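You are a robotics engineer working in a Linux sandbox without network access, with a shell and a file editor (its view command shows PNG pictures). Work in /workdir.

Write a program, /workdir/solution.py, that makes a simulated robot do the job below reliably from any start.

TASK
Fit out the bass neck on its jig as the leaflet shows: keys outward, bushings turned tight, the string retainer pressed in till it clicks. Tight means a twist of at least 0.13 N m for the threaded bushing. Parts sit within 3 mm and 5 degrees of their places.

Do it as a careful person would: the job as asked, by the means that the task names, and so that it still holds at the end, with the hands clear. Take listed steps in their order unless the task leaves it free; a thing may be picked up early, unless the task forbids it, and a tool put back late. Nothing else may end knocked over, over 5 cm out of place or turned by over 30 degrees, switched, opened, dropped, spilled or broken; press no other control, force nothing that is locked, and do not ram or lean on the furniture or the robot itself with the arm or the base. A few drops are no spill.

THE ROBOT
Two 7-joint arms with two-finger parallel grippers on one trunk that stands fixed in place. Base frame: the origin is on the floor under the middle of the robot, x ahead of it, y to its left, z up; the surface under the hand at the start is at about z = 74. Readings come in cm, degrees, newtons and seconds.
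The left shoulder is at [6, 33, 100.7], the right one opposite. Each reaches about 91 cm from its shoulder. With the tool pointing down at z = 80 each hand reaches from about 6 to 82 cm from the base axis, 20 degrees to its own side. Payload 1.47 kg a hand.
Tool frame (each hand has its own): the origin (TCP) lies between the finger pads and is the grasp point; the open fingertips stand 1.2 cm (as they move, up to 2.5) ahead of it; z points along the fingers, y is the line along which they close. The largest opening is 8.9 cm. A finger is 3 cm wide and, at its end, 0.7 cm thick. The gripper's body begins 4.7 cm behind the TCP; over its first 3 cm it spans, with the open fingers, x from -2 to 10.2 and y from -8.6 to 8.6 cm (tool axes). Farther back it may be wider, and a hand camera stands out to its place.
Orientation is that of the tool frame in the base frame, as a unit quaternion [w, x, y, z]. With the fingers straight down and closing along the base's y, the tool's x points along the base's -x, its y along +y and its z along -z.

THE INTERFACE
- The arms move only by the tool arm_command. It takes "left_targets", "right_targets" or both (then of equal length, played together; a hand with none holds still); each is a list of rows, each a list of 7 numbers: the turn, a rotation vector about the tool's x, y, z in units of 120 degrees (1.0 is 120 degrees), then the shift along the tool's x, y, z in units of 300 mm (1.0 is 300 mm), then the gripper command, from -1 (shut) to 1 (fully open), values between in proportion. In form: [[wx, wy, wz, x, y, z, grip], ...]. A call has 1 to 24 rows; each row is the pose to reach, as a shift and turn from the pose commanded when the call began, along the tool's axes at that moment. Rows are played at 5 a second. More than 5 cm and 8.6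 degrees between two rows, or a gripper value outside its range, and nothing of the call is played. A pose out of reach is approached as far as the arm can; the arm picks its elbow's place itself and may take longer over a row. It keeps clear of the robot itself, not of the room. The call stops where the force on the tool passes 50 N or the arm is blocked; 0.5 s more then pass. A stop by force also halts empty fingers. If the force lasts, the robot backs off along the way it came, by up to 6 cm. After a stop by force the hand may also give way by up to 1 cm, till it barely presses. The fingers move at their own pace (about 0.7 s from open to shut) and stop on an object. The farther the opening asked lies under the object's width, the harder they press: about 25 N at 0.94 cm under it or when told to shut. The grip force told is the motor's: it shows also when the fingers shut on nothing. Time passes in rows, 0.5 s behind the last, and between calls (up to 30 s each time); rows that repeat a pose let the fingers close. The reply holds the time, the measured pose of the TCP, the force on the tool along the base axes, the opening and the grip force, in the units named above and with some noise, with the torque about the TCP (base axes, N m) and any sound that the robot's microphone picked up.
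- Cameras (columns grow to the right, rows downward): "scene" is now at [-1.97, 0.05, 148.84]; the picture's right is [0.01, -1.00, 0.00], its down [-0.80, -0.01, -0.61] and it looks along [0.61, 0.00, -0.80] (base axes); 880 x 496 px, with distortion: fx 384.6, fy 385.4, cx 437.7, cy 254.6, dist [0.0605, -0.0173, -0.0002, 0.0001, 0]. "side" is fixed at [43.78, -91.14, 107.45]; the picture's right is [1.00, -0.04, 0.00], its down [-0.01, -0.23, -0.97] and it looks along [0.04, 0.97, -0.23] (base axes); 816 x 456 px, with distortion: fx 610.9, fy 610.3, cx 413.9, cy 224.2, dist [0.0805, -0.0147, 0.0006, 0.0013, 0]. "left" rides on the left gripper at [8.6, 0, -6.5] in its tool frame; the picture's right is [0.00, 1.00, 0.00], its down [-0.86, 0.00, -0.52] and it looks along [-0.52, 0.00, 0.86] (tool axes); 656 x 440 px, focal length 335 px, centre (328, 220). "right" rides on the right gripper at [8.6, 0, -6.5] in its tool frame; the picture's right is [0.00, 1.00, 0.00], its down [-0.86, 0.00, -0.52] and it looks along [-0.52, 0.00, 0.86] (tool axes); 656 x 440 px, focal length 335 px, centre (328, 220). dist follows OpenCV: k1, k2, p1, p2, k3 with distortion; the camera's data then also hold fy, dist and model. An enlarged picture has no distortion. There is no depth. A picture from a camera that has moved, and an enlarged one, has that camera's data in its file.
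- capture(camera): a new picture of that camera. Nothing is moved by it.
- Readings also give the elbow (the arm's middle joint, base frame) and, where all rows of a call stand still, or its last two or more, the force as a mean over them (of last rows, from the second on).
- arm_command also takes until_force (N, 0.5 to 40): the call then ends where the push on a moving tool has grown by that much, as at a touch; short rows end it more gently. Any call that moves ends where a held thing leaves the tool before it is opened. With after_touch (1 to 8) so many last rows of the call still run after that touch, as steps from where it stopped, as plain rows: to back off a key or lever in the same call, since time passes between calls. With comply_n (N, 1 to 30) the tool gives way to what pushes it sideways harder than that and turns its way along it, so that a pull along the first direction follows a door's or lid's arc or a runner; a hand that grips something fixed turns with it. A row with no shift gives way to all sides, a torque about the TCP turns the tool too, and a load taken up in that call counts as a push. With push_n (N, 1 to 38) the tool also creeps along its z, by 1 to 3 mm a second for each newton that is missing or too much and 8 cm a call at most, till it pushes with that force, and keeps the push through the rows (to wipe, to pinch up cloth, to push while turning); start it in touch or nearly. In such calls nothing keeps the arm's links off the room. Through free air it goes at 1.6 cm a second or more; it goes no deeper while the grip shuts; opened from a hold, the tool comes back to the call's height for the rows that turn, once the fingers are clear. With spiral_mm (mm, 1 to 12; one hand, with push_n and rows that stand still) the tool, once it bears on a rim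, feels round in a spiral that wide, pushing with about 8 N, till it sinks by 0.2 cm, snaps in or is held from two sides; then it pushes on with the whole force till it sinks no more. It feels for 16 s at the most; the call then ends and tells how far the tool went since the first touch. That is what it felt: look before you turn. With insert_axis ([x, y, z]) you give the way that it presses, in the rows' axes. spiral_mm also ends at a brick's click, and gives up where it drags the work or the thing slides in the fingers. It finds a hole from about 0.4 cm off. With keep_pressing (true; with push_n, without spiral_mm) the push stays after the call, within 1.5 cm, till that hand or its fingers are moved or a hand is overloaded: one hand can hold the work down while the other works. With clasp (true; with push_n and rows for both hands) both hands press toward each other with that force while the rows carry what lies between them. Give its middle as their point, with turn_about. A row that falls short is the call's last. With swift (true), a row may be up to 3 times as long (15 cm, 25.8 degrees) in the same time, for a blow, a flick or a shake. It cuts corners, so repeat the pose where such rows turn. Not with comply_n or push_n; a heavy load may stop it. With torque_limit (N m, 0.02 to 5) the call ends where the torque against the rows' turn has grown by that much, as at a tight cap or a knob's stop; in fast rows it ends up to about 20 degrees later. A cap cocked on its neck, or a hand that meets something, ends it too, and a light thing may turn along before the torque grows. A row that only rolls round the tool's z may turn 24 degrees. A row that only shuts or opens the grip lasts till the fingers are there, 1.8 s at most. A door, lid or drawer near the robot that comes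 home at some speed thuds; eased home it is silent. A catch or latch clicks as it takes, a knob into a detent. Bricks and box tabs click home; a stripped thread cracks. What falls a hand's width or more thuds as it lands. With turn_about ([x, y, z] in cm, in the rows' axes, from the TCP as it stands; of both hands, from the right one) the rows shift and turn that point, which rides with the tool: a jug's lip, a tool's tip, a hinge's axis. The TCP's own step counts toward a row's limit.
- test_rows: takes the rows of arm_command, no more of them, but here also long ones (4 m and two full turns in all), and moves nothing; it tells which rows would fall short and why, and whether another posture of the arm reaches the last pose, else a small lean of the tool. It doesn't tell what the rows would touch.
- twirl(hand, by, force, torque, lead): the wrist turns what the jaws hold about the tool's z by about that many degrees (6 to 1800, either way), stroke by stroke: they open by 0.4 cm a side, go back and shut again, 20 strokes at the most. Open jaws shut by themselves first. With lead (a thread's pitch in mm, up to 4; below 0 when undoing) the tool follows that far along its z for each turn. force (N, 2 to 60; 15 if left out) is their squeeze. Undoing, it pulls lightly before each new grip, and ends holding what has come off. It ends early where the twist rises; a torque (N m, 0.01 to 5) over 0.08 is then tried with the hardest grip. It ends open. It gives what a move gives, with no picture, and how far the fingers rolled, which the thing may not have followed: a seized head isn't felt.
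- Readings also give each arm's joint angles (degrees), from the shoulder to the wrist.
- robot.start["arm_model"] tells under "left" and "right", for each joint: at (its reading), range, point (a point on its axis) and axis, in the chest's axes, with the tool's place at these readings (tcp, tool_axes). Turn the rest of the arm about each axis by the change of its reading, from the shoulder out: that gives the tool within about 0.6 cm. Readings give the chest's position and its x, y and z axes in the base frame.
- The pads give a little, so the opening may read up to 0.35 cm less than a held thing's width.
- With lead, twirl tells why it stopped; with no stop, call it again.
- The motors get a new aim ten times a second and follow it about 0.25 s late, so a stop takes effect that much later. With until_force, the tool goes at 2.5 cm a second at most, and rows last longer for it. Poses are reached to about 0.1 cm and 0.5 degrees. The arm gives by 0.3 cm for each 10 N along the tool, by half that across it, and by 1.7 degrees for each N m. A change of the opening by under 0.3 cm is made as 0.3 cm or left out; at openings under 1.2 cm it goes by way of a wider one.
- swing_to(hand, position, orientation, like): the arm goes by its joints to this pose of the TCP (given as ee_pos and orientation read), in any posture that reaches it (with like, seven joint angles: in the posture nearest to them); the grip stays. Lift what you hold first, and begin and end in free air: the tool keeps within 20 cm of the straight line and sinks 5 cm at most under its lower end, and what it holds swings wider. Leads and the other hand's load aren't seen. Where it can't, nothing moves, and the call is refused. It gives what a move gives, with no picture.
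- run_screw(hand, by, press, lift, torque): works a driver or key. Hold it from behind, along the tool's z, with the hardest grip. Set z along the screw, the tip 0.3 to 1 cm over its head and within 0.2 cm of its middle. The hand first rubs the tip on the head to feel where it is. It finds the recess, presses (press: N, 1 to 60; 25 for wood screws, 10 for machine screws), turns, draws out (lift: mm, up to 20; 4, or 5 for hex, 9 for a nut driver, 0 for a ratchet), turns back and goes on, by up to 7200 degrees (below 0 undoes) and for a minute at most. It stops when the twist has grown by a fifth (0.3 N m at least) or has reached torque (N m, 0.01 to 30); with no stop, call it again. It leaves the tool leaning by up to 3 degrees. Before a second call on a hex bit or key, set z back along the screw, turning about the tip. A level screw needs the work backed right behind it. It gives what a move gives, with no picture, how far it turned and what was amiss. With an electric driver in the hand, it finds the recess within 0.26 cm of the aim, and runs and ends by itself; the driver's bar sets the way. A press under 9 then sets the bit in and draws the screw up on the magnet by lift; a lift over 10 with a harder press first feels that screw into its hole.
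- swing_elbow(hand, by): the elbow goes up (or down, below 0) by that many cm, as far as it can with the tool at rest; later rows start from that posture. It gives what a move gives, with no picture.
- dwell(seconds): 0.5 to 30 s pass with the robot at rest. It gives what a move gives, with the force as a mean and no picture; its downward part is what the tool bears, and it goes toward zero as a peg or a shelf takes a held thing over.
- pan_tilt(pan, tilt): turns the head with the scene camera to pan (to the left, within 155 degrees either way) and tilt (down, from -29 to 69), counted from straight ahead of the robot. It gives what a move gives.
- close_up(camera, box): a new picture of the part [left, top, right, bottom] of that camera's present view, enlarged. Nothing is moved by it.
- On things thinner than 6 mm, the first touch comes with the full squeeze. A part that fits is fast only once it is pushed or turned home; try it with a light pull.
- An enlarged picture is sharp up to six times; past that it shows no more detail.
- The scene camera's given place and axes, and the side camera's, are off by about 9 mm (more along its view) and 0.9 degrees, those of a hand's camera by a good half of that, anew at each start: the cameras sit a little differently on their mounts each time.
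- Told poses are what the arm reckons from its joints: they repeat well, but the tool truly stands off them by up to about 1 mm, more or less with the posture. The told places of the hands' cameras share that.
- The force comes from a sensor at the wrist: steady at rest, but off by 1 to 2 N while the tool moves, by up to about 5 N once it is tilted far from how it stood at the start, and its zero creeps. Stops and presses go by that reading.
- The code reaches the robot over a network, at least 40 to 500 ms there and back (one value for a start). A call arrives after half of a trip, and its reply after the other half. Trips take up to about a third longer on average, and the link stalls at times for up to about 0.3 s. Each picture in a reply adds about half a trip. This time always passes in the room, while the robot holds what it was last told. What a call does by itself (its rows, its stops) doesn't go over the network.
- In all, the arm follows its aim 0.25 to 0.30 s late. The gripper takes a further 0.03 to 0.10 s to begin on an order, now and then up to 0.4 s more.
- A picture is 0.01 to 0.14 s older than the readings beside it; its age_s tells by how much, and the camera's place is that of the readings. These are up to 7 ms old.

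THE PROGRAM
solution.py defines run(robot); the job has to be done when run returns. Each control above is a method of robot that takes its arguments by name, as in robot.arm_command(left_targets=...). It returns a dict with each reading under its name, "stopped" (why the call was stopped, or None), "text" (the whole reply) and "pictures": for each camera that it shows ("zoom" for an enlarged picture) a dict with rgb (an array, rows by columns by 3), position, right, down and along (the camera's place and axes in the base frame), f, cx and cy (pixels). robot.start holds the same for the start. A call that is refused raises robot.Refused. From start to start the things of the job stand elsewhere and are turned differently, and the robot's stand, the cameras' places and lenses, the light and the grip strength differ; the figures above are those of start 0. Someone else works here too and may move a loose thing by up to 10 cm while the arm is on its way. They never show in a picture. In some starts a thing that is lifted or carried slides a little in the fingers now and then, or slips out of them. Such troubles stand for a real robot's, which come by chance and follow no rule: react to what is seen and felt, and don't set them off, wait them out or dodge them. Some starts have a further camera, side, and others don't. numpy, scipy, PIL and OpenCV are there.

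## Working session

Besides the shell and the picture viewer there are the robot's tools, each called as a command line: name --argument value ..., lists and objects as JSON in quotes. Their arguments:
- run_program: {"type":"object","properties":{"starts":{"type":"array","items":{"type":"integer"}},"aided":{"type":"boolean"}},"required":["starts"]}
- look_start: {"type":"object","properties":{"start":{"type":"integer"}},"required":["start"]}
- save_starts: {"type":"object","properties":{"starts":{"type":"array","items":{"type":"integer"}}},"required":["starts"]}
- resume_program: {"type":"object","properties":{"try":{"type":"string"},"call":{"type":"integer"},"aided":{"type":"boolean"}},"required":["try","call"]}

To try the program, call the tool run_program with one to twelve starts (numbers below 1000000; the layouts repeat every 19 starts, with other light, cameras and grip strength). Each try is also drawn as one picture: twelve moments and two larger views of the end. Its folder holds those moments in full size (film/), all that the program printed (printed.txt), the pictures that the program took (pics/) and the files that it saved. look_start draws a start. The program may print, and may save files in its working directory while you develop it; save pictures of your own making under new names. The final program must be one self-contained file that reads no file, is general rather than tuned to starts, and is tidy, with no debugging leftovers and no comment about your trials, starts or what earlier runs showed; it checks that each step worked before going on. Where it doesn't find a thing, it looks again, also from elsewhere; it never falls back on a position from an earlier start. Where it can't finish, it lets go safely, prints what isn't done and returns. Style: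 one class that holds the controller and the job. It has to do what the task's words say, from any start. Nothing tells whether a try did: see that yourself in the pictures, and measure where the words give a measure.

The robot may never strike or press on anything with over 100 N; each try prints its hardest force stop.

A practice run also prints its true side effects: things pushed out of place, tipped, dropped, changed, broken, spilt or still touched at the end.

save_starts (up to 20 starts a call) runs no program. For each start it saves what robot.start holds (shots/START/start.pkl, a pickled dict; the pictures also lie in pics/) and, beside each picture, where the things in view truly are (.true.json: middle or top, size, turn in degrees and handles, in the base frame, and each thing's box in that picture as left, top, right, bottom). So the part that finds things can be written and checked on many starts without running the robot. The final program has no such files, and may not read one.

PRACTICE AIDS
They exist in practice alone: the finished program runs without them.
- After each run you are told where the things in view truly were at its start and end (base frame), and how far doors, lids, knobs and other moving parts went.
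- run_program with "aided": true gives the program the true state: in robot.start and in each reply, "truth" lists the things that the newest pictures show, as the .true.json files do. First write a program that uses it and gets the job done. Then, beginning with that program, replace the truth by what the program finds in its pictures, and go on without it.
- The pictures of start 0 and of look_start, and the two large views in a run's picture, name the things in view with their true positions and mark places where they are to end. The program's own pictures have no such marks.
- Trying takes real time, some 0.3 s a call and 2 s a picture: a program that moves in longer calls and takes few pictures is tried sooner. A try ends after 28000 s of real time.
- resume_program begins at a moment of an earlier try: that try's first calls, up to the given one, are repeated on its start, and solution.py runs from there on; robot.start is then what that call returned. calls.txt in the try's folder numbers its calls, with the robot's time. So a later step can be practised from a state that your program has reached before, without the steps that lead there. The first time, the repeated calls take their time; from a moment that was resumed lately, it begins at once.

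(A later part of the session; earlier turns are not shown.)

```bash
cd /workdir; sed -n 421,900p solution.py
```

```text
def best_fit(views, kind, starts, *arguments, **options):
    return max((refine(views, kind, start, *arguments, **options) for start in starts), key=lambda fit: fit.evidence)


def overhead(view, low, size, z, pitch):
    """The view redrawn on a level grid (rows along x, columns along y), and where it is valid."""
    x, y = np.meshgrid(low[0] + pitch * np.arange(size[0]), low[1] + pitch * np.arange(size[1]), indexing="ij")
    points = np.dstack([x, y, np.full_like(x, z)])
    local = apply(inv(view.camera), points)
    soft = cv2.GaussianBlur(view.soft, (0, 0), 0.3 * pitch * view.f / np.median(local[..., 2]))
    image = cv2.remap(soft, project(view, local).astype(np.float32), None, cv2.INTER_LINEAR,
                      borderMode=cv2.BORDER_REPLICATE)
    coarse = points[::4, ::4]
    valid = in_sight(view, coarse.reshape(-1, 3)).reshape(coarse.shape[:2]).astype(np.float32)
    valid = cv2.resize(cv2.erode(valid, np.ones((3, 3))), size[::-1])
    return image, valid * (local[..., 2] / norm(local, axis=2)) ** 2 / norm(local, axis=2)


def edge_field(views, low, size, z, pitch):
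    """Edge directions on a level grid as complex numbers at twice the angle, averaged over views."""
    total, weight = np.zeros(size, np.complex64), np.full(size, 1e-4, np.float32)
    for view in views:
        image, valid = overhead(view, low, size, z, pitch)
        slope = cv2.Sobel(image, -1, 0, 1, scale=1 / 8) + 1j * cv2.Sobel(image, -1, 1, 0, scale=1 / 8)
        field = (slope ** 2).sum(axis=2)
        total += valid * field / (np.abs(field) + 0.04)
        weight += valid
    field = total / weight
    return cv2.GaussianBlur(field.real, (0, 0), 0.7) + 1j * cv2.GaussianBlur(field.imag, (0, 0), 0.7)


def spot_field(views, low, size, z, pitch, tint):
    """How far small spots stand out from their surroundings in a mix of the log colours, 0 to 1."""
    total, weight = np.zeros(size), np.full(size, 1e-4)
    disc = cv2.getStructuringElement(cv2.MORPH_ELLIPSE, (int(3 / pitch) | 1,) * 2)
    for view in views:
        image, valid = overhead(view, low, size, z, pitch)
        total += valid * np.tanh(4 * cv2.morphologyEx(np.log(image + 1) @ tint, cv2.MORPH_TOPHAT, disc)) ** 2
        weight += valid
    return total / weight


def spot_template(corners, size, pitch):
    """Plus over the solids' footprint and minus in a band round it, with the origin at cell 0."""
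    inside = np.zeros(size, np.uint8)
    for solid in corners:
        cells = (solid[:, 1::-1] / pitch + np.array(size[::-1]) // 2) * 16
        cv2.fillConvexPoly(inside, cv2.convexHull(cells.astype(np.int32)), 1, shift=4)
    distance = cv2.distanceTransform(1 - inside, cv2.DIST_L2, 3) * pitch
    band = (distance > 0.15) & (distance < 0.8)
    return fft.ifftshift(inside / inside.sum() - band / band.sum())


def match(views, kind, resting, low, high, yaws, count, extent=12.0, pitch=0.125):
    """The best poses of a thing that rests in the given way, by correlating outline and tint."""
    shape = SHAPES[kind]
    shown = outline_from(shape, apply(inv(resting), [0.1, 0.1, 500]))
    points, tangents = apply(resting, shape.points), shape.tangents @ resting[:3, :3].T
    shown &= (norm(points[:, :2], axis=1) < extent) & (np.abs(tangents[:, 2]) < 0.5)
    points, tangents, lengths = points[shown], tangents[shown], shape.lengths[shown]
    border = norm(points[:, :2], axis=1).max() + 1.5
    origin = np.asarray(low, float) - border
    size = tuple(fft.next_fast_len(int(n)) for n in (np.asarray(high) + border - origin) / pitch)
    layers = np.round(points[:, 2] / 0.4)
    layers = [layers == n for n in np.unique(layers) if lengths[layers == n].sum() > 0.06 * lengths.sum()]
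    spectra = [fft.fft2(edge_field(views, origin, size, points[layer, 2].mean(), pitch)) for layer in layers]
    tint = LOOSE[kind].tint if kind in LOOSE else None
    if tint:
        spots = fft.fft2(spot_field(views, origin, size, points[:, 2].mean(), pitch, np.array(tint, float)))
    best, best_yaw = np.full(size, -1.0), np.zeros(size)
    for yaw in yaws:
        turn = np.exp(1j * np.radians(yaw))
        places = (points[:, 0] + 1j * points[:, 1]) * turn / pitch
        values = -((tangents[:, 0] + 1j * tangents[:, 1]) * turn) ** 2 * lengths / lengths.sum()
        total = 0
        for layer, spectrum in zip(layers, spectra):
            template = np.zeros(size, np.complex64)
            cells = places[layer].real.round().astype(int), places[layer].imag.round().astype(int)
            np.add.at(template, cells, values[layer])
            total = total + spectrum * fft.fft2(template).conj()
        if tint:
            template = spot_template([apply(pose(yaw=yaw) @ resting, s) for s in shape.solids], size, pitch)
            total = (total + spots * fft.fft2(template).conj()) / 2
        score = fft.ifft2(total).real
        best_yaw[score > best], best = yaw, np.maximum(best, score)
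    x, y = np.meshgrid(*(origin[i] + pitch * np.arange(size[i]) for i in range(2)), indexing="ij")
    best[(x < low[0]) | (x > high[0]) | (y < low[1]) | (y > high[1])] = -1
    found = []
    while len(found) < count and best.max() > 0:
        cell = np.unravel_index(best.argmax(), size)
        found.append((pose(x[cell], y[cell], 0, best_yaw[cell]) @ resting, best[cell]))
        best[np.hypot(x - x[cell], y - y[cell]) < 1.5] = -1
    return found


def candidates(views, kind, low, high, count, fallen=True, levels=(0,)):
    """Poses and scores of a loose thing, the best first: as it lies as a rule, or also after a fall."""
    loose, found = LOOSE[kind], []
    for resting, z in product(loose.ways if fallen else loose.usual, levels):
        turns = range(0, loose.symmetry if tilt_of(resting) % 180 < 1 else 360, loose.turn)
        found += match(views, kind, moved(resting, z=z), low, high, turns, count)
    return sorted(found, key=lambda each: -each[1])


def too_dark(views, kind, frame):
    """Whether a nut's outline holds dark wood rather than bone, as it does where it follows two frets."""
    if kind != "nut":
        return False
    points = apply(frame, (0, 0, 0.6) + 0.6 * (SHAPES[kind].points - (0, 0, 0.6)))
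    pixels = [project(view, apply(inv(view.camera), points[in_sight(view, points)])).astype(int) for view in views]
    blues = np.concatenate([view.rgb[each[:, 1], each[:, 0], 2] for view, each in zip(views, pixels)])
    return np.sum(blues > 95) <= len(blues) / 2


def fit_loosely(views, kind, starts, others):
    """The best fit of a thing that may lie in any way, from rough guesses."""
    return best_fit(views, kind, starts, ANYHOW, min(1.0, LOOSE[kind].span / 12), others, sway=SWAY)


def fit_anyhow(views, kind, guess, others):
    """Fit a thing that lies near a guessed pose in any way."""
    found = candidates(views[:1], kind, guess[:2, 3] - 3, guess[:2, 3] + 3, 1, levels=LEVELS)
    fit = fit_loosely(views, kind, [guess, *(frame for frame, _ in found)], others)
    if fit.support < 0.7:
        middle = SHAPES[kind].corners.mean(axis=0)
        spun = [pose(*apply(frame, middle), turn) @ moved(frame, *-apply(frame, middle))
                for frame, _ in found[:5] for turn in range(30, 360, 30)]
        fit = fit_loosely(views, kind, [fit.pose, *spun], others)
    radii = [norm(np.delete(SHAPES[kind].corners, axis, axis=1), axis=1).max() for axis in range(3)]
    nudges = np.diag([0.6, 0.6, 0.6, *np.minimum(70 / np.array(radii), [15, 15, 25])])
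    for _ in range(4):
        starts = [fit.pose @ step(nudge) for nudge in (*nudges, *-nudges, (0, 0, 0, 0, 0, 0))]
        fit, before = fit_loosely(views, kind, starts, others), fit
        if fit.support < before.support + 0.02:
            break
    return fit


def covers(thing, point, margin):
    """Whether a point lies within the margin of a thing's footprint."""
    outline = cv2.convexHull(apply(thing.pose, SHAPES[thing.kind].corners)[:, :2].astype(np.float32))
    return cv2.pointPolygonTest(outline, (float(point[0]), float(point[1])), True) > -margin


def remounted(view, mount):
    return SimpleNamespace(**{**vars(view), "camera": view.tool @ mount})


def match_jig(views, along, middle, reach, yaws, extent):
    """Match the jig's part at x = along in each view, with the camera at several depths along its line of sight.

    Returns the best of these: its mean score, the camera's mount and the jig's pose in each view.
    """
    resting, low, high = pose(-along, 0, TABLE), np.subtract(middle, reach), np.add(middle, reach)
    options = []
    for ahead in np.linspace(-2.4, 2.4, 7):
        mount = CAMERA_MOUNT @ pose(z=ahead)
        found = sum((match([remounted(view, mount)], "jig", resting, low, high, yaws, 1, extent) for view in views), [])
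        if len(found) == len(views):
            poses, scores = zip(*found)
            options.append(SimpleNamespace(score=np.mean(scores), mount=mount, poses=poses))
    return max(options, key=lambda option: option.score)


def calibrate(views, jig, along):
    """Fit a hand camera's mount and the jig's pose to views of the jig's part at x = along."""
    spread = np.array([0.5, 0.5, 0.5, 0.7, 0.7, 0.7, 2, 2, 3])
    marks = level(rectangle(6, 6, along), PLATE_TOP)
    rough = match_jig(views, along, apply(jig, [along, 0, 0])[:2], 3.5, yaw_of(jig) + np.arange(-3, 4), 8)
    views = [remounted(view, rough.mount) for view in views]

    def jig_at(values):
        return jig @ pose(along + values[6], values[7], 0, values[8]) @ pose(-along)

    def placing(values, view):
        return view.camera @ inv(view.camera @ step(values[:6])) @ jig_at(values)

    def misfit(values):
        misses = [project(view, apply(inv(view.camera) @ placing(values, view), marks))
                  - project(view, apply(inv(view.camera) @ frame, marks)) for view, frame in zip(views, rough.poses)]
        return np.r_[np.ravel(misses) / 4, values / spread]

    first = least_squares(misfit, np.zeros(9), loss="soft_l1").x
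    values, _, support = align(views, SHAPES["jig"], lambda change, n: placing(first + change, views[n]), spread, 0.3)
    return rough.mount @ step((first + values)[:6]), jig_at(first + values), support


# --------------------------------------------------------------------------------- grasps

def pinches(use, point, width, yaws, leans=(0,), rolls=(0,), asides=(0,), depth=0.0, spares=(1.0, 0.5), cost=0.0):
    """Grasps in a thing's axes, for one use: to fit it, give it to the other hand, move it or drag it.

    The tool points down the thing's z. It is turned by a yaw, rolled about its x, leant about its
    closing line and shifted aside along its x. Its fingertips reach past the point by the depth; with
    no depth, their lowest corner stays level with it. Spare is the extra opening on the way there.
    """
    grasps = []
    for yaw, lean, roll in product(yaws, leans, rolls):
        dip = 0 if depth else 1.3 * abs(np.sin(np.radians(lean))) + width / 2 * abs(np.sin(np.radians(roll)))
        turned = moved(downward(*point, yaw), z=dip) @ pose(roll=roll) @ pose(pitch=lean)
        grasps += [SimpleNamespace(use=use, width=width, opening=width + spare, cost=cost + abs(aside) - spare / 2,
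                                   hold=moved(turned, *turned[:3, :3] @ [aside, 0, depth - tip_ahead(width)]))
                   for aside, spare in product(asides, spares)]
    return grasps


ROUND, FLATS, STEEP, SHIFTS = range(0, 360, 15), range(30, 390, 60), (-60, -45, -30, 30, 45, 60), (0, -1, 1)
GRASPS = {
    "neck": [*(grasp for off in (0, -1.5, 1.5, -3, 3)
               for grasp in pinches("fit", (NECK_BALANCE + off, 0, 0.25), 4.8, (0, 180), (0, -15, 15, 30, 40),
                                    range(-16, 17, 4), spares=(2, 1), cost=abs(off))),
             *pinches("move", (NECK_BALANCE, 0, 1.35), 4.8, (0, 180), cost=3),
             *(grasp for use, along in (("drag heel", 25), ("drag heel", 31), ("drag headstock", 10))
               for grasp in pinches(use, (along, 0, FRETBOARD_TOP), 0, (90, 270), (15, 30, 45), spares=[0]))],
    "head": [*(grasp for yaw in ROUND for grasp in pinches("fit", (0, 0, 2.4), 0.9, [yaw], (0, -20, 20), spares=[1.4],
                                                           cost=abs(wrap(yaw - 90)) / 90)),
             *(grasp for depth in (0.65, 0.35)
               for grasp in pinches("move", (0, 0, 3.25), 0.9, ROUND, STEEP, depth=depth, spares=[1.4], cost=-depth)),
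             *pinches("move", (0, 0, 2.2), 0.9, ROUND, STEEP, asides=SHIFTS, spares=[1.4], cost=1),
             *pinches("move", (0, 0, 0.7), 2.96, (90, 270), ROUND, asides=SHIFTS, depth=0.4, cost=1),
             *pinches("move", (0, -4.19, 0.97), 0.5, ROUND, [0], (-90, 90), depth=0.7, spares=[1.4], cost=2)],
    "bushing": [*pinches("fit", (0, 0, 1.0), 1.7, FLATS),
                *pinches("give", (0, 0, -0.88), 1.3, ROUND, [-90], depth=0.4),
                *pinches("give", (0, 0, 0.62), 1.3, ROUND, [180]),
                *pinches("move", (0, 0, 1.0), 1.7, FLATS, asides=(-0.8, 0.8)),
                *pinches("move", (0, 0, 0.85), 2.13, ROUND, ROUND, asides=SHIFTS, depth=0.35, cost=1),
                *pinches("move", (0, 0, 0.8), 1.6, ROUND, [0], (-110, -90, -66, 66, 90, 110), SHIFTS, 0.4, [1.2], 3)],
    "nut": [*pinches("fit", (0, 0, 0.75), 0.6, (90, 270), spares=(1.2, 0.7)),
            *pinches("give", (0, 0, 0.6), 4.4, (0, 180), (-90, 180), depth=0.15),
            *pinches("move", (0, 0, 0.75), 0.6, (90, 270), asides=(-1.5, 1.5), spares=(1.2, 0.7)),
            *pinches("move", (0, 0, 0.45), 0.6, (90, 270), [180], asides=(0, -1.5, 1.5), spares=(1.2, 0.7)),
            *pinches("move", (0, 0, 0.6), 1.2, (90, 270), [0], (-90, 90), (0, -1.5, 1.5), depth=0.15),
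            *pinches("move", (0, 0, 0.6), 4.4, (0, 180), (0, -90, 90, 180), asides=SHIFTS, depth=0.15, cost=1)],
    "retainer": [*pinches("fit", (0, 0, -0.14), 1.6, ROUND),
                 *pinches("give", (0, 0, -2.35), 0.4, ROUND, [-90], depth=0.5, spares=(1.2, 0.7)),
                 *pinches("give", (0, 0, -0.85), 0.4, ROUND, [180], spares=[1.0]),
                 *pinches("give", (0, 0, -1.1), 0.4, ROUND, [180], asides=SHIFTS, spares=[1.0], cost=0.5),
                 *pinches("move", (0, 0, 0), 1.6, ROUND, ROUND, asides=SHIFTS, depth=0.4, cost=1),
                 *pinches("move", (0, 0, -0.6), 2.0, ROUND, [0], (-90, 90), SHIFTS, depth=0.5, cost=4)]}


def slant(tool):
    """What it costs that a tool does not point straight down; endless where it leans too far."""
    lean, roll = np.degrees(np.arccos(np.clip(-tool[2, 2], -1, 1))), np.degrees(np.arcsin(min(1, abs(tool[2, 1]))))
    return lean / 15 + roll / 4 if lean < 63 and roll < 30 else np.inf


def box_corners(boxes):
    return np.array([(box[i, 0], box[j, 1], box[k, 2]) for box in boxes for i, j, k in np.ndindex(2, 2, 2)])


def clearance(tool, opening, points, floor):
    """The least distance from the hand to the points; zero where it meets the floor that it works on."""
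    boxes = hand_boxes(opening)
    if apply(tool, box_corners(boxes))[:, 2].min() < floor + 0.1:
        return 0.0
    local = apply(inv(tool), points[norm(points[:, :2] - tool[:2, 3], axis=1) < 14])
    return norm(np.maximum(boxes[:, :1] - local, local - boxes[:, 1:]).clip(0), axis=2).min(initial=9)


def way_out(points, obstacles):
    """The least level shift that frees a thing's points from under the obstacles' points."""
    tree = KDTree(obstacles[obstacles[:, 2] > points[:, 2].min() + 1.3, :2])
    shifts = np.vstack([(0, 0), *(circle(radius, count=12) for radius in (0.7, 1.4, 2.1, 2.8))])
    return max(shifts, key=lambda shift: min(tree.query(points[:, :2] + shift)[0].min(), 0.5) - 0.05 * norm(shift))


def headroom(load, obstacles, margin):
    """How far the load's points must be raised to pass over the obstacles' points by the margin."""
    low, high = load[:, :2].min(axis=0) - 1, load[:, :2].max(axis=0) + 1
    obstacles = obstacles[((obstacles[:, :2] > low) & (obstacles[:, :2] < high)).all(axis=1)]
    pairs = KDTree(load[:, :2]).sparse_distance_matrix(KDTree(obstacles[:, :2]), 1.0, output_type="ndarray")
    overlap = obstacles[pairs["j"], 2] - load[pairs["i"], 2]
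    return max(0, overlap.max(initial=-9) + margin, TABLE + PLATE_TOP + 0.6 - load[:, 2].min())


# ------------------------------------------------------------------------- controller and job

class NeckFitter:
    """Drives both arms and does the job. A step that cannot be finished raises RuntimeError."""

    def __init__(self, robot):
        self.robot = robot
        self.state = dict(robot.start)
        self.aim = {hand: self.tool(hand) for hand in HANDS}
        self.opening = {hand: WIDE_OPEN for hand in HANDS}
        self.mount = {hand: CAMERA_MOUNT for hand in HANDS}
        self.jig = {}
        self.things = []
        self.surveyed = False
        self.ruled_out = []
        self.tried = []
        self.held = {}
        self.fitted = {}
        self.clicked = False

    # ------------------------------------------------------------------------- readings

    def call(self, control, **arguments):
        try:
            reply = getattr(self.robot, control)(**arguments)
        except self.robot.Refused as refusal:
            raise RuntimeError(f"{control} was refused: {refusal}") from refusal
        self.state.update(reply)
        self.clicked |= any(sound in str(reply.get("heard")) for sound in ("snap", "click"))
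        return reply

    def tool(self, hand):
        w, x, y, z = self.state[hand + "_orientation"]
        return step([*self.state[hand + "_ee_pos"], *Rotation.from_quat([x, y, z, w]).as_rotvec(degrees=True)])

    def width(self, hand):
        return self.state[hand + "_width"]

    # ----------------------------------------------------------------------- kinematics

    def forward(self, hand, joints):
        """The tool's pose at these joint angles, and a point and the axis of each joint."""
        model = self.robot.start["arm_model"][hand]
        frame = np.eye(4)
        frame[:3] = np.c_[np.transpose(self.state["chest axes"]), self.state["chest position"]]
        points, axes = [], []
        for point, axis, turn in zip(model["point"], np.array(model["axis"]), joints - model["at"]):
            points.append(apply(frame, point))
            axes.append(frame[:3, :3] @ axis)
            joint = step([0, 0, 0, *axis / norm(axis) * turn])
            frame = frame @ moved(joint, *(point - apply(joint, point)))
        tool = np.eye(4)
        tool[:3] = np.c_[np.transpose(model["tool_axes"]), model["tcp"]]
        return frame @ tool, np.array(points), np.array(axes)

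    def posture(self, hand, target):
        """The elbow-up joint angles for a tool pose, or None where it is out of reach."""
        wrist, camera = apply(target, [(0, 0, -25), (9, 0, -7)])
        x, y, z = wrist - SHOULDER[hand]
        if norm([x, y, z]) > 76 or min(norm((each - SHOULDER[OTHER[hand]])[:2]) for each in (wrist, camera)) < KEEP_OFF:
            return None
        bearing = -SIDE[hand] * np.degrees(np.arctan2(y, x))
        bend = np.interp(np.hypot(x, y), [15, 70], [160, 50])
        roll = wrap(SIDE[hand] * yaw_of(target) + bearing + 180)
        joints = np.array([bearing, 100 - 0.75 * bend, 0, bend, 0, 60, roll])
        for _ in range(40):
            tool, points, axes = self.forward(hand, joints)
            miss = between(tool, target)
            miss = np.r_[tool[:3, :3] @ miss[:3], 20 * tool[:3, :3] @ np.radians(miss[3:])]
            if norm(miss) < 0.05:
                joints[6] = wrap(joints[6])
                limits = np.array(self.robot.start["arm_model"][hand]["range"])
                inside = (joints > limits[:, 0] + 8).all() and (joints < limits[:, 1] - 6).all()
                return joints if inside and joints[3] > 36 else None
            jacobian = np.r_[np.cross(axes, tool[:3, 3] - points).T, 20 * axes.T]
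            jacobian[:, 2] = 0
            change = np.degrees(jacobian.T @ np.linalg.solve(jacobian @ jacobian.T + 0.5 * np.eye(6), miss))
            joints += change * min(1, 20 / np.abs(change).max())
        return None

    # --------------------------------------------------------------------------- motion

    def send(self, hand, poses, **options):
        """Play tool poses as rows, and keep track of the pose that the arm is now told to hold."""
        grip = float(np.clip(2 * self.opening[hand] / WIDE_OPEN - 1, -1, 1))
        rows = [between(self.aim[hand], target) for target in poses]
        rows = [[*map(float, row[3:] / 120), *map(float, row[:3] / 30), grip] for row in rows]
        reply = self.call("arm_command", **{hand + "_targets": rows}, **options)
        reached = poses[-1]
        if reply["stopped"]:
            legs = zip([self.aim[hand], *poses], poses)
            reached = min((a @ step(share * between(a, b)) for a, b in legs for share in np.linspace(0, 1, 21)),
                          key=lambda each: norm(between(each, self.tool(hand)) * [1, 1, 1, 0.1, 0.1, 0.1]))
        miss = between(reached, self.tool(hand))
        astray = norm(miss[:3]) > 0.15 or norm(miss[3:]) > 1
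        self.aim[hand] = reached @ step(miss * (1 if astray else 0.25))
        return reply

    def move(self, hand, *targets, pace=4.0, **options):
        """Go along straight lines through the targets, pace cm to a row. False if stopped."""
        while targets:
            poses = []
            for start, target in zip([self.aim[hand], *targets], targets):
                change = between(start, target)
                count = int(np.ceil(max(norm(change[:3]) / pace, norm(change[3:]) / 8, 1e-3) - 1e-6))
                poses += [start @ step(change * (i + 1) / count) for i in range(count)]
            poses, targets = (poses + poses[-1:])[:24], poses[24:]
            if self.send(hand, poses, **options)["stopped"]:
                return False
        return True

    def grip(self, hand, opening):
        self.opening[hand] = opening
        self.send(hand, [self.aim[hand]] * 2)
        return self.width(hand)

    def swing(self, hand, target):
        """Take the empty hand to a pose in free air, in the elbow-up posture."""
        joints = self.posture(hand, target)
        if joints is None:
            raise RuntimeError(f"the {hand} hand cannot reach {target[:3, 3].round()}")
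        x, y, z, w = Rotation.from_matrix(target[:3, :3]).as_quat()
        self.call("swing_to", hand=hand, position=target[:3, 3].tolist(),
                  orientation=[float(v) for v in (w, x, y, z)], like=joints.tolist())
        self.aim[hand] = self.tool(hand)

    def rise(self, hand):
        """Draw the hand straight up into free air."""
        if self.aim[hand][2, 3] < TABLE + FREE_AIR - 1.5:
            self.move(hand, at_height(self.aim[hand], TABLE + FREE_AIR))

    def travel(self, hand, target):
        """Take the empty hand to a pose by way of free air, with the other hand out of its way."""
        self.park(OTHER[hand])
        self.rise(hand)
        low = target[2, 3] < TABLE + FREE_AIR - 1.5
        self.swing(hand, at_height(target, TABLE + FREE_AIR) if low else target)
        if low and not self.move(hand, target):
            raise RuntimeError(f"the {hand} hand met something on its way down")

    def park(self, hand):
        rest = downward(32, 45 * SIDE[hand], TABLE + 28, 120 * SIDE[hand])
        if norm(between(self.tool(hand), rest)[:3]) > 1:
            self.rise(hand)
            self.swing(hand, rest)

    # -------------------------------------------------------------------------- pictures

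    def look(self, hand, point=None, span=None):
        """A picture from a hand camera, enlarged round a point so that it is span cm high."""
        if point is None:
            picture = self.call("capture", camera=hand)["pictures"][hand]
        else:
            x, y, depth = apply(inv(self.tool(hand) @ self.mount[hand]), point)
            half = np.array([328, 220]) * np.clip(335 * span / depth / 440, 1 / 6, 1)
            middle = np.clip([328 + 335 * x / depth, 220 + 335 * y / depth], half, [656, 440] - half)
            box = [int(round(v)) for v in (*middle - half, *middle + half)]
            picture = self.call("close_up", camera=hand, box=box)["pictures"]["zoom"]
        axes = Rotation.from_matrix(np.c_[picture["right"], picture["down"], picture["along"]]).as_matrix()
        tool = self.tool(hand)
        tool[:3, :3] = axes @ CAMERA_MOUNT[:3, :3].T
        return SimpleNamespace(
            hand=hand, tool=tool, camera=tool @ self.mount[hand], rgb=picture["rgb"], f=picture["f"],
            centre=np.array([picture["cx"], picture["cy"]]) - 0.5,
            soft=cv2.GaussianBlur(np.sqrt(picture["rgb"].astype(np.float32)), (0, 0), 0.9),
            fingers=[box_planes(*box) for box in hand_boxes(self.width(hand))[:-1]])

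    def look_from(self, hand, options, point=None, span=None):
        """A picture from the first of the tool poses that the hand reaches with its elbow in free air."""
        for target in options:
            joints = self.posture(hand, target)
            if joints is not None and joints[1] > -55 and joints[3] < 160:
                with suppress(RuntimeError):
                    self.travel(hand, target)
                    return self.look(hand, point, span)
        raise RuntimeError(f"the {hand} hand cannot look from {options[0][:3, 3].round()}")

    def look_down(self, hand, point, span=None):
        """A picture from above: enlarged round the point, or a wide one with the fingers to one side."""
        height, aside = (24, 0) if span else (36, 5)
        options = [pose(*point, yaw * SIDE[hand] + 90, roll=180 + oblique) @ pose(0, 0, -height, roll=tilt)
                   @ pose(y=aside) @ inv(CAMERA_MOUNT)
                   for oblique, tilt in ((0, 0), (0, 15), (20, 0), (-20, 0)) for yaw in (180, 135, 90, 45, 0)]
        return self.look_from(hand, options, point if span else None, span)

    def look_at(self, hand, point, yaw, height, span, aside=0.0):
        """An enlarged picture of a point, with the fingers pointing down from a height above it."""
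        options = [downward(*point, yaw + turn) @ pose(pitch=lean) @ pose(0.6 * height - 4.7, aside, -height)
                   for turns in ((0, 40, -40, 80, -80), (120, -120, 180))
                   for lean, turn in product((0, 15, -15, 30), turns)]
        return self.look_from(hand, options, point, span)

    # --------------------------------------------------------------------------- finding

    def find_jig(self):
        """Find the jig, then calibrate each hand's camera on the end of it that lies nearer."""
        sightings = []
        for x, y in ((58, 17), (72, 17), (44, 17), (58, -5), (58, 35)):
            view = self.look_down("left", (x, y, TABLE))
            sightings.append((match_jig([view], 0, (x, y), (18, 25), range(-111, -68, 3), 12), view))
            if sightings[-1][0].score > 0.65:
                break
        best, view = max(sightings, key=lambda sighting: sighting[0].score)
```

```bash
cd /workdir; sed -n 901,1360p solution.py
```

```text
        if best.score < 0.42:
            raise RuntimeError("the jig was not found")
        jig, self.mount["left"] = refine([remounted(view, best.mount)], "jig", best.poses[0]).pose, best.mount
        for hand, along in (("left", 0), ("right", CRADLE)):
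            point, side = apply(jig, [along, 0, PLATE_TOP]), SIDE[hand]
            views = [self.look_at(hand, point, yaw * side, height, 13, aside * side)
                     for yaw, height, aside in ((200, 18, 8), (200, 13, -8), (110, 13, 0), (20, 13, 8), (20, 20, -8))]
            self.mount[hand], jig, support = calibrate(views, jig, along)
            if support < 0.5:
                raise RuntimeError(f"the {hand} camera could not be calibrated")
            self.jig[hand] = jig
        self.things = [SimpleNamespace(kind="jig", pose=self.jig["left"], fixed=True)]
        return self.things[0]

    def on_jig(self, along, across):
        return apply(self.jig["left"], [along, across, 0])

    def missing(self, kind):
        return LOOSE[kind].count - sum(thing.kind == kind for thing in self.things)

    def survey(self):
        """Find every loose thing afresh, looking from further places while any is missing."""
        rounds = ([("left", -12, -9), ("left", -3, 11), ("left", 13, -9), ("right", 37, -9), ("right", 33, 11)],
                  [("right", 44, 0), ("right", 24, -4), ("left", 2, -14), ("left", -20, 4), ("left", 14, 8)])
        corners = apply(self.jig["left"], WORK_AREA)[:, :2]
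        low, high = corners.min(axis=0), corners.max(axis=0)
        views = []
        for places in rounds:
            views += [self.look_down(hand, self.on_jig(along, across)) for hand, along, across in places]
            self.things = [thing for thing in self.things if thing.fixed]
            for kind in filter(self.missing, LOOSE):
                self.spot(views, kind, candidates(views, kind, low, high, 25, fallen=False))
            if not any(map(self.missing, GRASPS)):
                break
        for kind in filter(self.missing, GRASPS):
            self.search(views, kind, candidates(views, kind, low, high, 10, levels=LEVELS))
        self.surveyed = True

    def is_new(self, kind, frame, rivals):
        """Whether a place is neither known to be wrong nor taken by a thing of the rival kinds."""
        return not (any(covers(thing, frame[:3, 3], 0.3) for thing in self.things if thing.kind in rivals)
                    or any(kind == other and apart(frame, place) < 1.5 for other, place in self.ruled_out))

    def spot(self, views, kind, found):
        """Add the missing things of a kind that plainly lie on the table."""
        for frame, score in found:
            if self.missing(kind) and score > LOOSE[kind].least and self.is_new(kind, frame, ["jig", *GRASPS]):
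                fit = refine(views, kind, frame, ON_TABLE, 0.4, self.screens(), sway=SWAY)
                if fit.support > 0.55:
                    self.things.append(SimpleNamespace(kind=kind, pose=fit.pose, fixed=False))

    def search(self, views, kind, found):
        """Look closely at the likeliest places of a thing that has fallen over or onto others."""
        screens = self.screens()
        fits = [fit_loosely(views, kind, [frame], screens) for frame, _ in found if self.is_new(kind, frame, [kind])]
        fits.sort(key=lambda fit: -fit.evidence)
        places = [fit.pose for fit in fits if not too_dark(views, kind, fit.pose)]
        for frame in islice((each for each in places if self.missing(kind) and self.is_new(kind, each, [kind])), 6):
            thing = SimpleNamespace(kind=kind, pose=frame, fixed=False)
            with suppress(RuntimeError):
                self.inspect("left" if frame[1, 3] > -5 else "right", thing)
                if self.is_new(kind, thing.pose, [kind]):
                    self.things.append(thing)

    def screens(self, *left_out):
        """The known things that may hide an edge, for the fitting functions."""
        return [(thing.pose, SHAPES[thing.kind].planes, 0.08) for thing in self.things
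                if not any(thing is each for each in left_out)]

    def close_views(self, hand, point, span):
        """Enlarged pictures of a point from all the sides that can be reached, by this hand first."""
        for each, yaw in product((hand, OTHER[hand]), (None, 90, 200)):
            with suppress(RuntimeError):
                if yaw is None:
                    yield self.look_down(each, point, span)
                else:
                    yield self.look_at(each, point, yaw * SIDE[each], 13, span)

    def inspect(self, hand, thing):
        """Look closely at a thing from several sides and correct its pose, however it lies."""
        kind, place, others = thing.kind, thing.pose[:2, 3], self.screens(thing)
        sights = self.close_views(hand, moved(thing.pose, z=0.5)[:3, 3], LOOSE[kind].span + 3)
        views = list(islice(sights, 2))
        starts = [thing.pose, *(frame for frame, _ in candidates(views[:1], kind, place - 2, place + 2, 1))]
        fit = best_fit(views, kind, starts, ON_TABLE, 0.3, others, sway=SWAY)
        if views and (fit.support < 0.72 or off_table(kind, fit.pose)):
            views += islice(sights, 1)
            spread = ANYHOW if off_table(kind, fit.pose) else ON_TABLE
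            fit = refine(views, kind, fit.pose, spread, 0.3, others, sway=SWAY)
            free = fit_anyhow(views, kind, thing.pose, others)
            if free.evidence > fit.evidence and (spread == ANYHOW or free.support > fit.support + 0.1):
                fit = free
        if kind == "nut":
            either_way_up = [fit.pose, fit.pose @ pose(z=1.2, pitch=180)]
            fit = best_fit(views, kind, either_way_up, ON_TABLE, 0.15, others, sway=SWAY)
        sunk = fit.pose[2, 3] < settled(kind, fit.pose)[2, 3] - 0.4
        scant = fit.evidence <= (2.5 if kind == "retainer" else 7) * len(views)
        if fit.support < 0.6 or scant or sunk or too_dark(views, kind, fit.pose):
            self.ruled_out.append((kind, thing.pose))
            raise RuntimeError(f"the {kind} is not where it was seen")
        thing.pose = fit.pose

    def nearest(self, kind, goal):
        """The loose thing of a kind that is the least way off a goal."""
        if not self.surveyed:
            self.survey()
        loose = [thing for thing in self.things if thing.kind == kind and not thing.fixed]
        if not loose:
            self.ruled_out.clear()
            raise RuntimeError(f"no {kind} was found")
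        return min(loose, key=lambda each: apart(each.pose, goal) - 100 * off_table(kind, each.pose)
                   + (kind == "head") * abs(wrap(yaw_of(each.pose) - yaw_of(goal))) / 10)

    # -------------------------------------------------------------------------- planning

    def obstacles(self, *left_out):
        """Points on all known things, and on a fence round the work area that stands for the rest."""
        (left, near, _), (right, far, _) = WORK_AREA
        rails = [np.linspace(a, b, 60) for z in (3, 6, 9) for a, b in (
            ((left - 5, near, z), (left - 5, far, z)), ((right + 5, near, z), (right + 5, far, z)),
            ((left, far + z / 2, z), (right, far + z / 2, z)))]
        return np.vstack([apply(self.jig["left"], np.vstack(rails)),
                          *(points_of(thing) for thing in self.things if not any(thing is each for each in left_out))])

    def wrist_roll(self, hand, tool):
        """The last joint's angle at a pose; None unless the hand also reaches the free air above it."""
        for target in (at_height(tool, TABLE + FREE_AIR), tool):
            joints = self.posture(hand, target)
            if joints is None or abs(joints[6]) > 150:
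                return None
        return joints[6]

    def choose_grasp(self, hands, thing, uses, goals=(), frame=None):
        """The best grasp with which a hand can take the thing and bring it to one of the goals, if any.

        The thing lies at the frame if one is given. The grasp names its hand and its goal; it is
        None where there is no way. A grasp that has failed counts for less, and is left out after twice.
        """
        frame = thing.pose if frame is None else frame
        obstacles, own = self.obstacles(thing), apply(frame, SHAPES[thing.kind].points)
        floor = TABLE + off_table(thing.kind, frame)
        options = [(grasp.cost + slant(frame @ grasp.hold), grasp) for grasp in GRASPS[thing.kind] if grasp.use in uses]
        best, least = None, np.inf
        for cost, grasp in sorted(options, key=lambda option: option[0]):
            if cost >= least:
                break
            tool = frame @ grasp.hold
            ends = [goal for goal in goals or [frame] if slant(goal @ grasp.hold) < np.inf]
            room = clearance(tool, grasp.opening, obstacles, floor) if ends else 0
            grazes = (clearance(moved(tool, z=z), grasp.opening, own, floor) < 0.06 for z in (0, 0.7, 1.4))
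            if room < 0.08 or grasp.width and any(grazes):
                continue
            if "move" in uses:
                ends = [goal for goal in ends if clearance(goal @ grasp.hold, grasp.opening, obstacles, TABLE) > 0.08]
            for rank, hand in enumerate(hands):
                failures = sum(hand == other and norm(between(tool, each) * [1, 1, 1, 0.05, 0.05, 0.05]) < 1
                               for other, each in self.tried)
                extra = rank / 2 + 4 * max(0, 0.6 - room) + (1.5 * failures if failures < 2 else np.inf)
                first = self.wrist_roll(hand, tool) if ends and cost + extra < least else None
                for goal in [] if first is None else ends:
                    last = self.wrist_roll(hand, goal @ grasp.hold)
                    total = np.inf if last is None else cost + extra + abs(last - first) / 150 + abs(last) / 500
                    if total < least:
                        best, least = SimpleNamespace(**vars(grasp), hand=hand, goal=goal, total=total), total
        return best

    def free_places(self, thing):
        """Groups of poses on the open bench where the thing could rest; the best first."""
        obstacles = KDTree(np.r_[self.obstacles(thing), seated_heads(self.jig["left"])][:, :2])

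        def is_free(place):
            return obstacles.query(apply(place, SHAPES[thing.kind].points)[:, :2])[0].min() > 0.6

        if thing.kind == "neck":
            spots = [(-14, 0), (-16, 0), *product((13.5, 15, 17), (0, -4, -8))]
            places = [self.jig["left"] @ pose(along, across, 0, turn) for across, turn in spots for along in (0, 5, -5)]
            return [[place] for place in filter(is_free, places)]
        places = [self.on_jig(along, across)[:2] for along in range(0, 30, 2) for across in (-15, -13, -11, -9, 9, 11)]
        needed = 7 if thing.kind == "head" else 4.5
        places.sort(key=lambda place: abs(place[1] - 2) / 30 + place[0] / 60 - min(obstacles.query(place)[0], needed))
        spins = [pose(yaw=spin) for spin in range(0, 360, LOOSE[thing.kind].symmetry)]
        restings = [max((resting @ spin for spin in spins), key=lambda each: each[2, :3] @ thing.pose[2, :3])
                    for resting in LOOSE[thing.kind].restings]
        restings.append(settled(thing.kind, moved(thing.pose, *-thing.pose[:3, 3])))
        return [list(filter(is_free, (pose(*place, 0, turn) @ resting for turn in range(0, 360, 45))))
                for resting in restings for place in places[:6:2]]

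    def direct_grasp(self, thing, goals, frame=None):
        """A grasp to fit the thing at one of the goals or, where it is overturned, to hand it over."""
        frame = thing.pose if frame is None else frame
        if tilt_of(frame) > 45:
            return self.choose_grasp(["right"], thing, ["give"], frame=frame)
        return self.choose_grasp(HANDS if thing.kind == "neck" else ["left"], thing, ["fit"], goals, frame)

    def moving_grasp(self, thing, goals):
        """A grasp to set the thing down in the open, if possible so that a direct grasp can follow."""
        for anyhow, group in product((False, True), self.free_places(thing)):
            places = [place for place in group if anyhow or self.direct_grasp(thing, goals, place)]
            grasp = places and self.choose_grasp(HANDS, thing, ["fit", "give", "move"], places)
            if grasp:
                grasp.use = "move"
                return grasp
        self.tried.clear()
        raise RuntimeError(f"neither hand can get at the {thing.kind}")

    def dragging_grasp(self, neck, goals):
        """A way to draw one end of the neck nearer, so that it turns about the other end and can be gripped."""
        jig, obstacles = KDTree(points_of(self.fitted["jig"])[:, :2]), self.obstacles(neck)
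        ranked = []
        for use, pivot, sense in (("drag heel", 0, 1), ("drag headstock", CRADLE, -1)):
            for turn in np.arange(2, 22, 2) * sense * np.sign(neck.pose[1, 0]):
                place = neck.pose @ pose(pivot, 0, 0, turn) @ pose(-pivot)
                points = apply(place, SHAPES["neck"].points)
                if jig.query(points[:, :2])[0].min() < 1.2 or norm(way_out(points, obstacles)) > 1:
                    break
                grasp = self.direct_grasp(neck, goals, place)
                ranked.append((grasp.total if grasp else points[:, 0].mean(), use, place))
        for _, use, place in sorted(ranked, key=lambda each: each[0]):
            if grasp := self.choose_grasp(HANDS, neck, [use], [place]):
                return grasp
        self.tried.clear()
        raise RuntimeError("the neck is out of reach")

    # -------------------------------------------------------------------------- handling

    def take(self, thing, plan):
        """Look at a thing, grip it as the plan then says and lift it clear. Returns the grasp."""
        hand = "left"
        with suppress(RuntimeError):
            hand = plan().hand
        self.inspect(hand, thing)
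        grasp, others = plan(), self.screens(thing)
        hand, tool = grasp.hand, thing.pose @ grasp.hold
        self.tried.append((hand, tool))
        self.opening[hand] = grasp.opening
        self.travel(hand, moved(tool, z=4))
        view = self.look(hand, apply(tool, [0, 0, 2]), LOOSE[thing.kind].span)
        fit = refine([view], thing.kind, thing.pose, (0.3, 0.3, 0, 0, 0, 3), 0.25, others)
        if fit.support < 0.45:
            raise RuntimeError(f"the {thing.kind} has moved")
        thing.pose = fit.pose
        if not self.move(hand, thing.pose @ grasp.hold, until_force=5):
            raise RuntimeError(f"the fingers met something over the {thing.kind}")
        self.grip(hand, 0)
        shift, origin = np.zeros(2), []
        if not off_table(thing.kind, thing.pose):
            shift = way_out(points_of(thing), self.obstacles(thing))
            origin = [moved(thing.pose, *shift)]
        self.held[hand] = SimpleNamespace(thing=thing, width=grasp.width, pose=inv(grasp.hold), origin=origin)
        self.check_hold(hand)
        start = self.aim[hand]
        sideways = [moved(start, z=0.15), moved(start, *shift, 0.15)] if shift.any() else []
        self.move(hand, *sideways, moved(start, *shift, 1.2), pace=1)
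        self.check_hold(hand)
        self.tried.pop()
        self.ruled_out.clear()
        return grasp

    def check_hold(self, hand):
        held = self.held[hand]
        held.thing.pose = self.tool(hand) @ held.pose
        if not -0.3 < self.width(hand) - held.width < 0.25:
            raise RuntimeError(f"the {held.thing.kind} is not properly in the fingers")

    def sight_held(self, hand):
        """Measure how the held thing sits in the fingers. Returns the view."""
        self.check_hold(hand)
        held = self.held[hand]
        kind = held.thing.kind
        view = self.look(hand, apply(self.tool(hand), [1, 0, 2.5]), LOOSE[kind].span)
        pads, twist = view.tool @ pose(z=2), 0.05 if kind == "nut" else 2
        fit = refine([view], kind, view.tool @ held.pose, (0.1, 0.1, 0, 0, 0, twist), 0.15, axes=pads)
        near, far = [(0, 0)], product((0, -0.7, 0.7), (0, 0.5, 1, 1.5))
        for slides in [near] if fit.support > 0.7 else [near, far]:
            starts = [view.tool @ moved(held.pose, x, 0, z) for x, z in slides]
            slid = best_fit([view], kind, starts, (0.4, 0.1, 0.4, twist, 8, 4 * twist), 0.4, axes=pads)
            if slid.support > fit.support + 0.08 and slid.evidence > fit.evidence:
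                fit = slid
        if fit.support < 0.5:
            raise RuntimeError(f"the {kind} has slipped in the fingers")
        held.pose, held.thing.pose = inv(view.tool) @ fit.pose, fit.pose
        return view

    def sight_seat(self, view, base, seat):
        """A seat's pose, corrected by the sight of the thing that bears it."""
        starts = [moved(base.pose, *shift * view.tool[:2, 0]) for shift in (0, -0.12, 0.12)]
        fit = best_fit([view], base.kind, starts, (0.1, 0.1, 0, 0, 0, 0.2), 0.15, self.screens(base))
        return fit.pose @ inv(base.pose) @ seat

    def carry(self, hand, goal):
        """Bring the held thing to a pose, just high enough to clear what lies on the way."""
        held, start = self.held[hand], self.aim[hand]
        target = goal @ inv(held.pose)
        joints, now = self.posture(hand, target), self.state[hand + "_joint angles"]
        if joints is None:
            raise RuntimeError(f"the {hand} hand cannot bring the {held.thing.kind} to its place")
        turn = SIDE[hand] * (joints[6] - now[6] - joints[0] + now[0])
        turn += wrap(yaw_of(target) - yaw_of(start) - turn)
        shift, lean = target[:3, 3] - start[:3, 3], between(start, pose(yaw=-turn) @ target)[3:]
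        count = int(np.ceil(max(norm(shift) / 2.5, (abs(turn) + norm(lean)) / 7, 1)))
        path = []
        for share in np.arange(count + 1) / count:
            frame = pose(yaw=share * turn) @ start @ step([0, 0, 0, *share * lean])
            path.append(moved(frame, *(start[:3, 3] + share * shift - frame[:3, 3])))
        load = np.r_[apply(held.pose, SHAPES[held.thing.kind].points), box_corners(hand_boxes(held.width))]
        obstacles = self.obstacles(held.thing)
        margin = 2.8 if held.thing.kind == "neck" else 1.4
        lifts = [headroom(apply(frame, load), obstacles, margin) for frame in path]
        lifts = [max(lift - 1.5 * max(0, abs(i - k) - 1) for k, lift in enumerate(lifts)) for i in range(len(path))]
        arrived = self.move(hand, *(moved(frame, z=lift) for frame, lift in zip(path, lifts)), target, pace=3)
        self.check_hold(hand)
        if not arrived or norm(between(self.tool(hand), target)[:3]) > 1:
            raise RuntimeError(f"the {held.thing.kind} was held up on its way")

    def lower(self, hand, goal, start, force=4):
        """Lower the held thing from a height over its goal till it touches. Returns its height then."""
        held = self.held[hand]
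        target = goal @ inv(held.pose)
        self.move(hand, moved(target, z=start), pace=1.5)
        self.move(hand, moved(target, z=-0.4), pace=0.25, until_force=force)
        self.check_hold(hand)
        return held.thing.pose[2, 3] - goal[2, 3]

    def release(self, hand, spare=1.0):
        """Open the fingers a little. Returns the thing."""
        held = self.held.pop(hand)
        held.thing.pose = self.tool(hand) @ held.pose
        self.grip(hand, self.width(hand) + spare)
        return held.thing

    def put_down(self, hand, place):
        self.carry(hand, moved(place, z=1.8))
        self.lower(hand, place, 1.5)
        self.release(hand).pose = place
        self.rise(hand)

    def insert(self, hand, goal, rim, entered, force=4, base=None, parallax=0.0):
        """Put the held thing into its seat, trying round about while it lands on the rim.

        Rim and entered are the thing's heights over the seat when it lies on the rim and when it is
        surely in. The seat's pose is corrected by the sight of the base that bears it, and returned.
        Parallax is how much farther from the camera the tool has to go than the picture tells.
        """
        for offset in [(0, 0), (0, 0), *circle(0.05, count=6), *circle(0.1, count=8)]:
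            view = self.sight_held(hand)
            seat = self.sight_seat(view, base, goal) if base else goal
            height = self.lower(hand, moved(seat, *offset - parallax * view.tool[:2, 0]), rim + 0.3, force)
            if height < entered:
                return seat
            self.move(hand, moved(self.aim[hand], z=max(0.5, rim + 0.7 - height)), pace=1)
        raise RuntimeError(f"the {self.held[hand].thing.kind} did not go in")

    def press(self, point, force):
        """Press on a point with the shut left fingertips. Returns how far over the point they stay."""
        tool = downward(*point, 180) @ pose(z=-tip_ahead(0))
        if apart(self.aim["left"], tool) > 3:
            self.travel("left", at_height(tool, TABLE + FREE_AIR))
        self.move("left", at_height(self.aim["left"], max(self.aim["left"][2, 3], tool[2, 3] + 2.5)))
        self.grip("left", 0)
        self.move("left", moved(tool, z=2.5), moved(tool, z=1.0))
        self.send("left", [moved(tool, z=z) for z in np.linspace(1.0, -0.2 - GIVE * force, 24)], until_force=force)
        height = self.tool("left")[2, 3] - tool[2, 3]
        self.move("left", moved(tool, z=3))
        return height

    def move_into_the_open(self, thing, goals=()):
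        grasp = self.take(thing, partial(self.moving_grasp, thing, goals))
        self.put_down(grasp.hand, grasp.goal)

    def clear_away(self, kind, frames, *kept):
        """Move the small loose things into the open that are in the way of a thing at these poses."""
        space = KDTree(np.vstack([apply(frame, SHAPES[kind].points) for frame in frames])[:, :2])
        for thing in self.things:
            small = thing.kind in GRASPS and thing.kind != "neck"
            loose = not (thing.fixed or any(thing is each for each in kept))
            if small and loose and space.query(points_of(thing)[:, :2])[0].min() < 1:
                self.move_into_the_open(thing)

    def drag_nearer(self, neck, goals):
        """Press the shut fingertips on a neck that lies too far off to be gripped, and draw it in."""
        grasp = self.dragging_grasp(neck, goals)
        change = between(neck.pose, grasp.goal)
        places = [neck.pose @ step(share * change) for share in np.linspace(0, 1, 17)]
        self.clear_away("neck", places)
        tools = [place @ grasp.hold for place in places]
        self.opening[grasp.hand] = 0
        self.travel(grasp.hand, moved(tools[0], z=1))
        stroke = [tools[0], moved(tools[0], z=-0.8), *(moved(tool, z=-1.5) for tool in tools), moved(tools[-1], z=2)]
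        if self.send(grasp.hand, stroke, until_force=35)["stopped"]:
            raise RuntimeError("the neck could not be drawn nearer")
        self.rise(grasp.hand)
        neck.pose = grasp.goal

    def fetch(self, thing, goals):
        """Get a loose thing into a hand that can bring it to one of the goals. Returns the hand and that goal."""
        for _ in range(4):
            grasp = self.take(thing, lambda: self.direct_grasp(thing, goals) or self.moving_grasp(thing, goals))
            if grasp.use == "fit":
                return grasp.hand, grasp.goal
            if grasp.use == "give":
                self.hand_over()
                hold = inv(self.held["left"].pose)
                return "left", min(goals, key=lambda goal: abs(wrap(yaw_of(goal @ hold) - 175)))
            self.put_down(grasp.hand, grasp.goal)
        raise RuntimeError(f"neither hand can get at the {thing.kind}")

    def hand_over(self):
        """Pass an overturned thing from the right hand to the left hand, which takes it by its top."""
        held = self.held["right"]
        thing, turn = held.thing, angle(-held.pose[:3, 2], [0, 0, 1])
        place = np.clip(self.jig["left"][0, 3] - 10, 45, 56), 0, TABLE + np.interp(turn, [90, 180], [9, 20])
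        giving = downward(*place, 90) @ pose(pitch=-turn / 2) @ pose(*-held.pose[:3, 3])
        if thing.pose[1, 3] > 0:
            self.carry("right", moved(thing.pose, *(place - thing.pose[:3, 3])))
        self.carry("right", giving @ held.pose)
        facing = giving @ pose(0, 0, 0, 180, -turn)
        grasp = min((each for each in GRASPS[thing.kind] if each.use == "fit"),
                    key=lambda each: norm(between(facing, thing.pose @ each.hold)[3:]))
        self.grip("left", grasp.width + 1.8)
        self.swing("left", thing.pose @ grasp.hold @ pose(0, 3, -7))
        views = [self.look("left", thing.pose[:3, 3], LOOSE[thing.kind].span)]
        self.move("left", thing.pose @ grasp.hold @ pose(z=-2.5))
        views.append(self.look("left", thing.pose[:3, 3], LOOSE[thing.kind].span))
        self.check_hold("right")
        fingers = [(self.tool("right"), [box_planes(*box) for box in hand_boxes(held.width)], 0.08)]
        starts = [thing.pose, *(moved(thing.pose, *giving[:3, 2] * slide) for slide in (0.3, 0.6))]
        fit = best_fit(views, thing.kind, starts, (0.3, 0.3, 0.3, 4, 4, 4), 0.4, fingers)
        if fit.support < 0.5 or not self.move("left", fit.pose @ grasp.hold, until_force=4):
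            raise RuntimeError(f"the {thing.kind} could not be handed over")
        self.grip("left", 0)
        self.held["left"] = SimpleNamespace(thing=thing, width=grasp.width, pose=inv(grasp.hold), origin=[])
        self.check_hold("left")
        self.release("right", 2)
        self.move("right", self.aim["right"] @ pose(z=-6))
        self.park("right")
        self.sight_held("left")

    def let_go(self):
        """Put down whatever the hands still hold, and raise them."""
        if len(self.held) == 2:
            self.release("left", 2)
            self.move("left", self.aim["left"] @ pose(z=-6))
        for hand, held in list(self.held.items()):
            held.width = self.width(hand)
            if held.width > 0.2:
                with suppress(RuntimeError):
                    self.park(OTHER[hand])
                    for place in held.origin + sum(self.free_places(held.thing), []):
                        tool = place @ inv(held.pose)
                        if slant(tool) < np.inf and self.wrist_roll(hand, tool) is not None:
                            self.put_down(hand, place)
                            break
            if hand in self.held:
                self.release(hand)
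        for hand in HANDS:
            self.rise(hand)

    # --------------------------------------------------------------------------- the job

    def fit_head(self, post):
```

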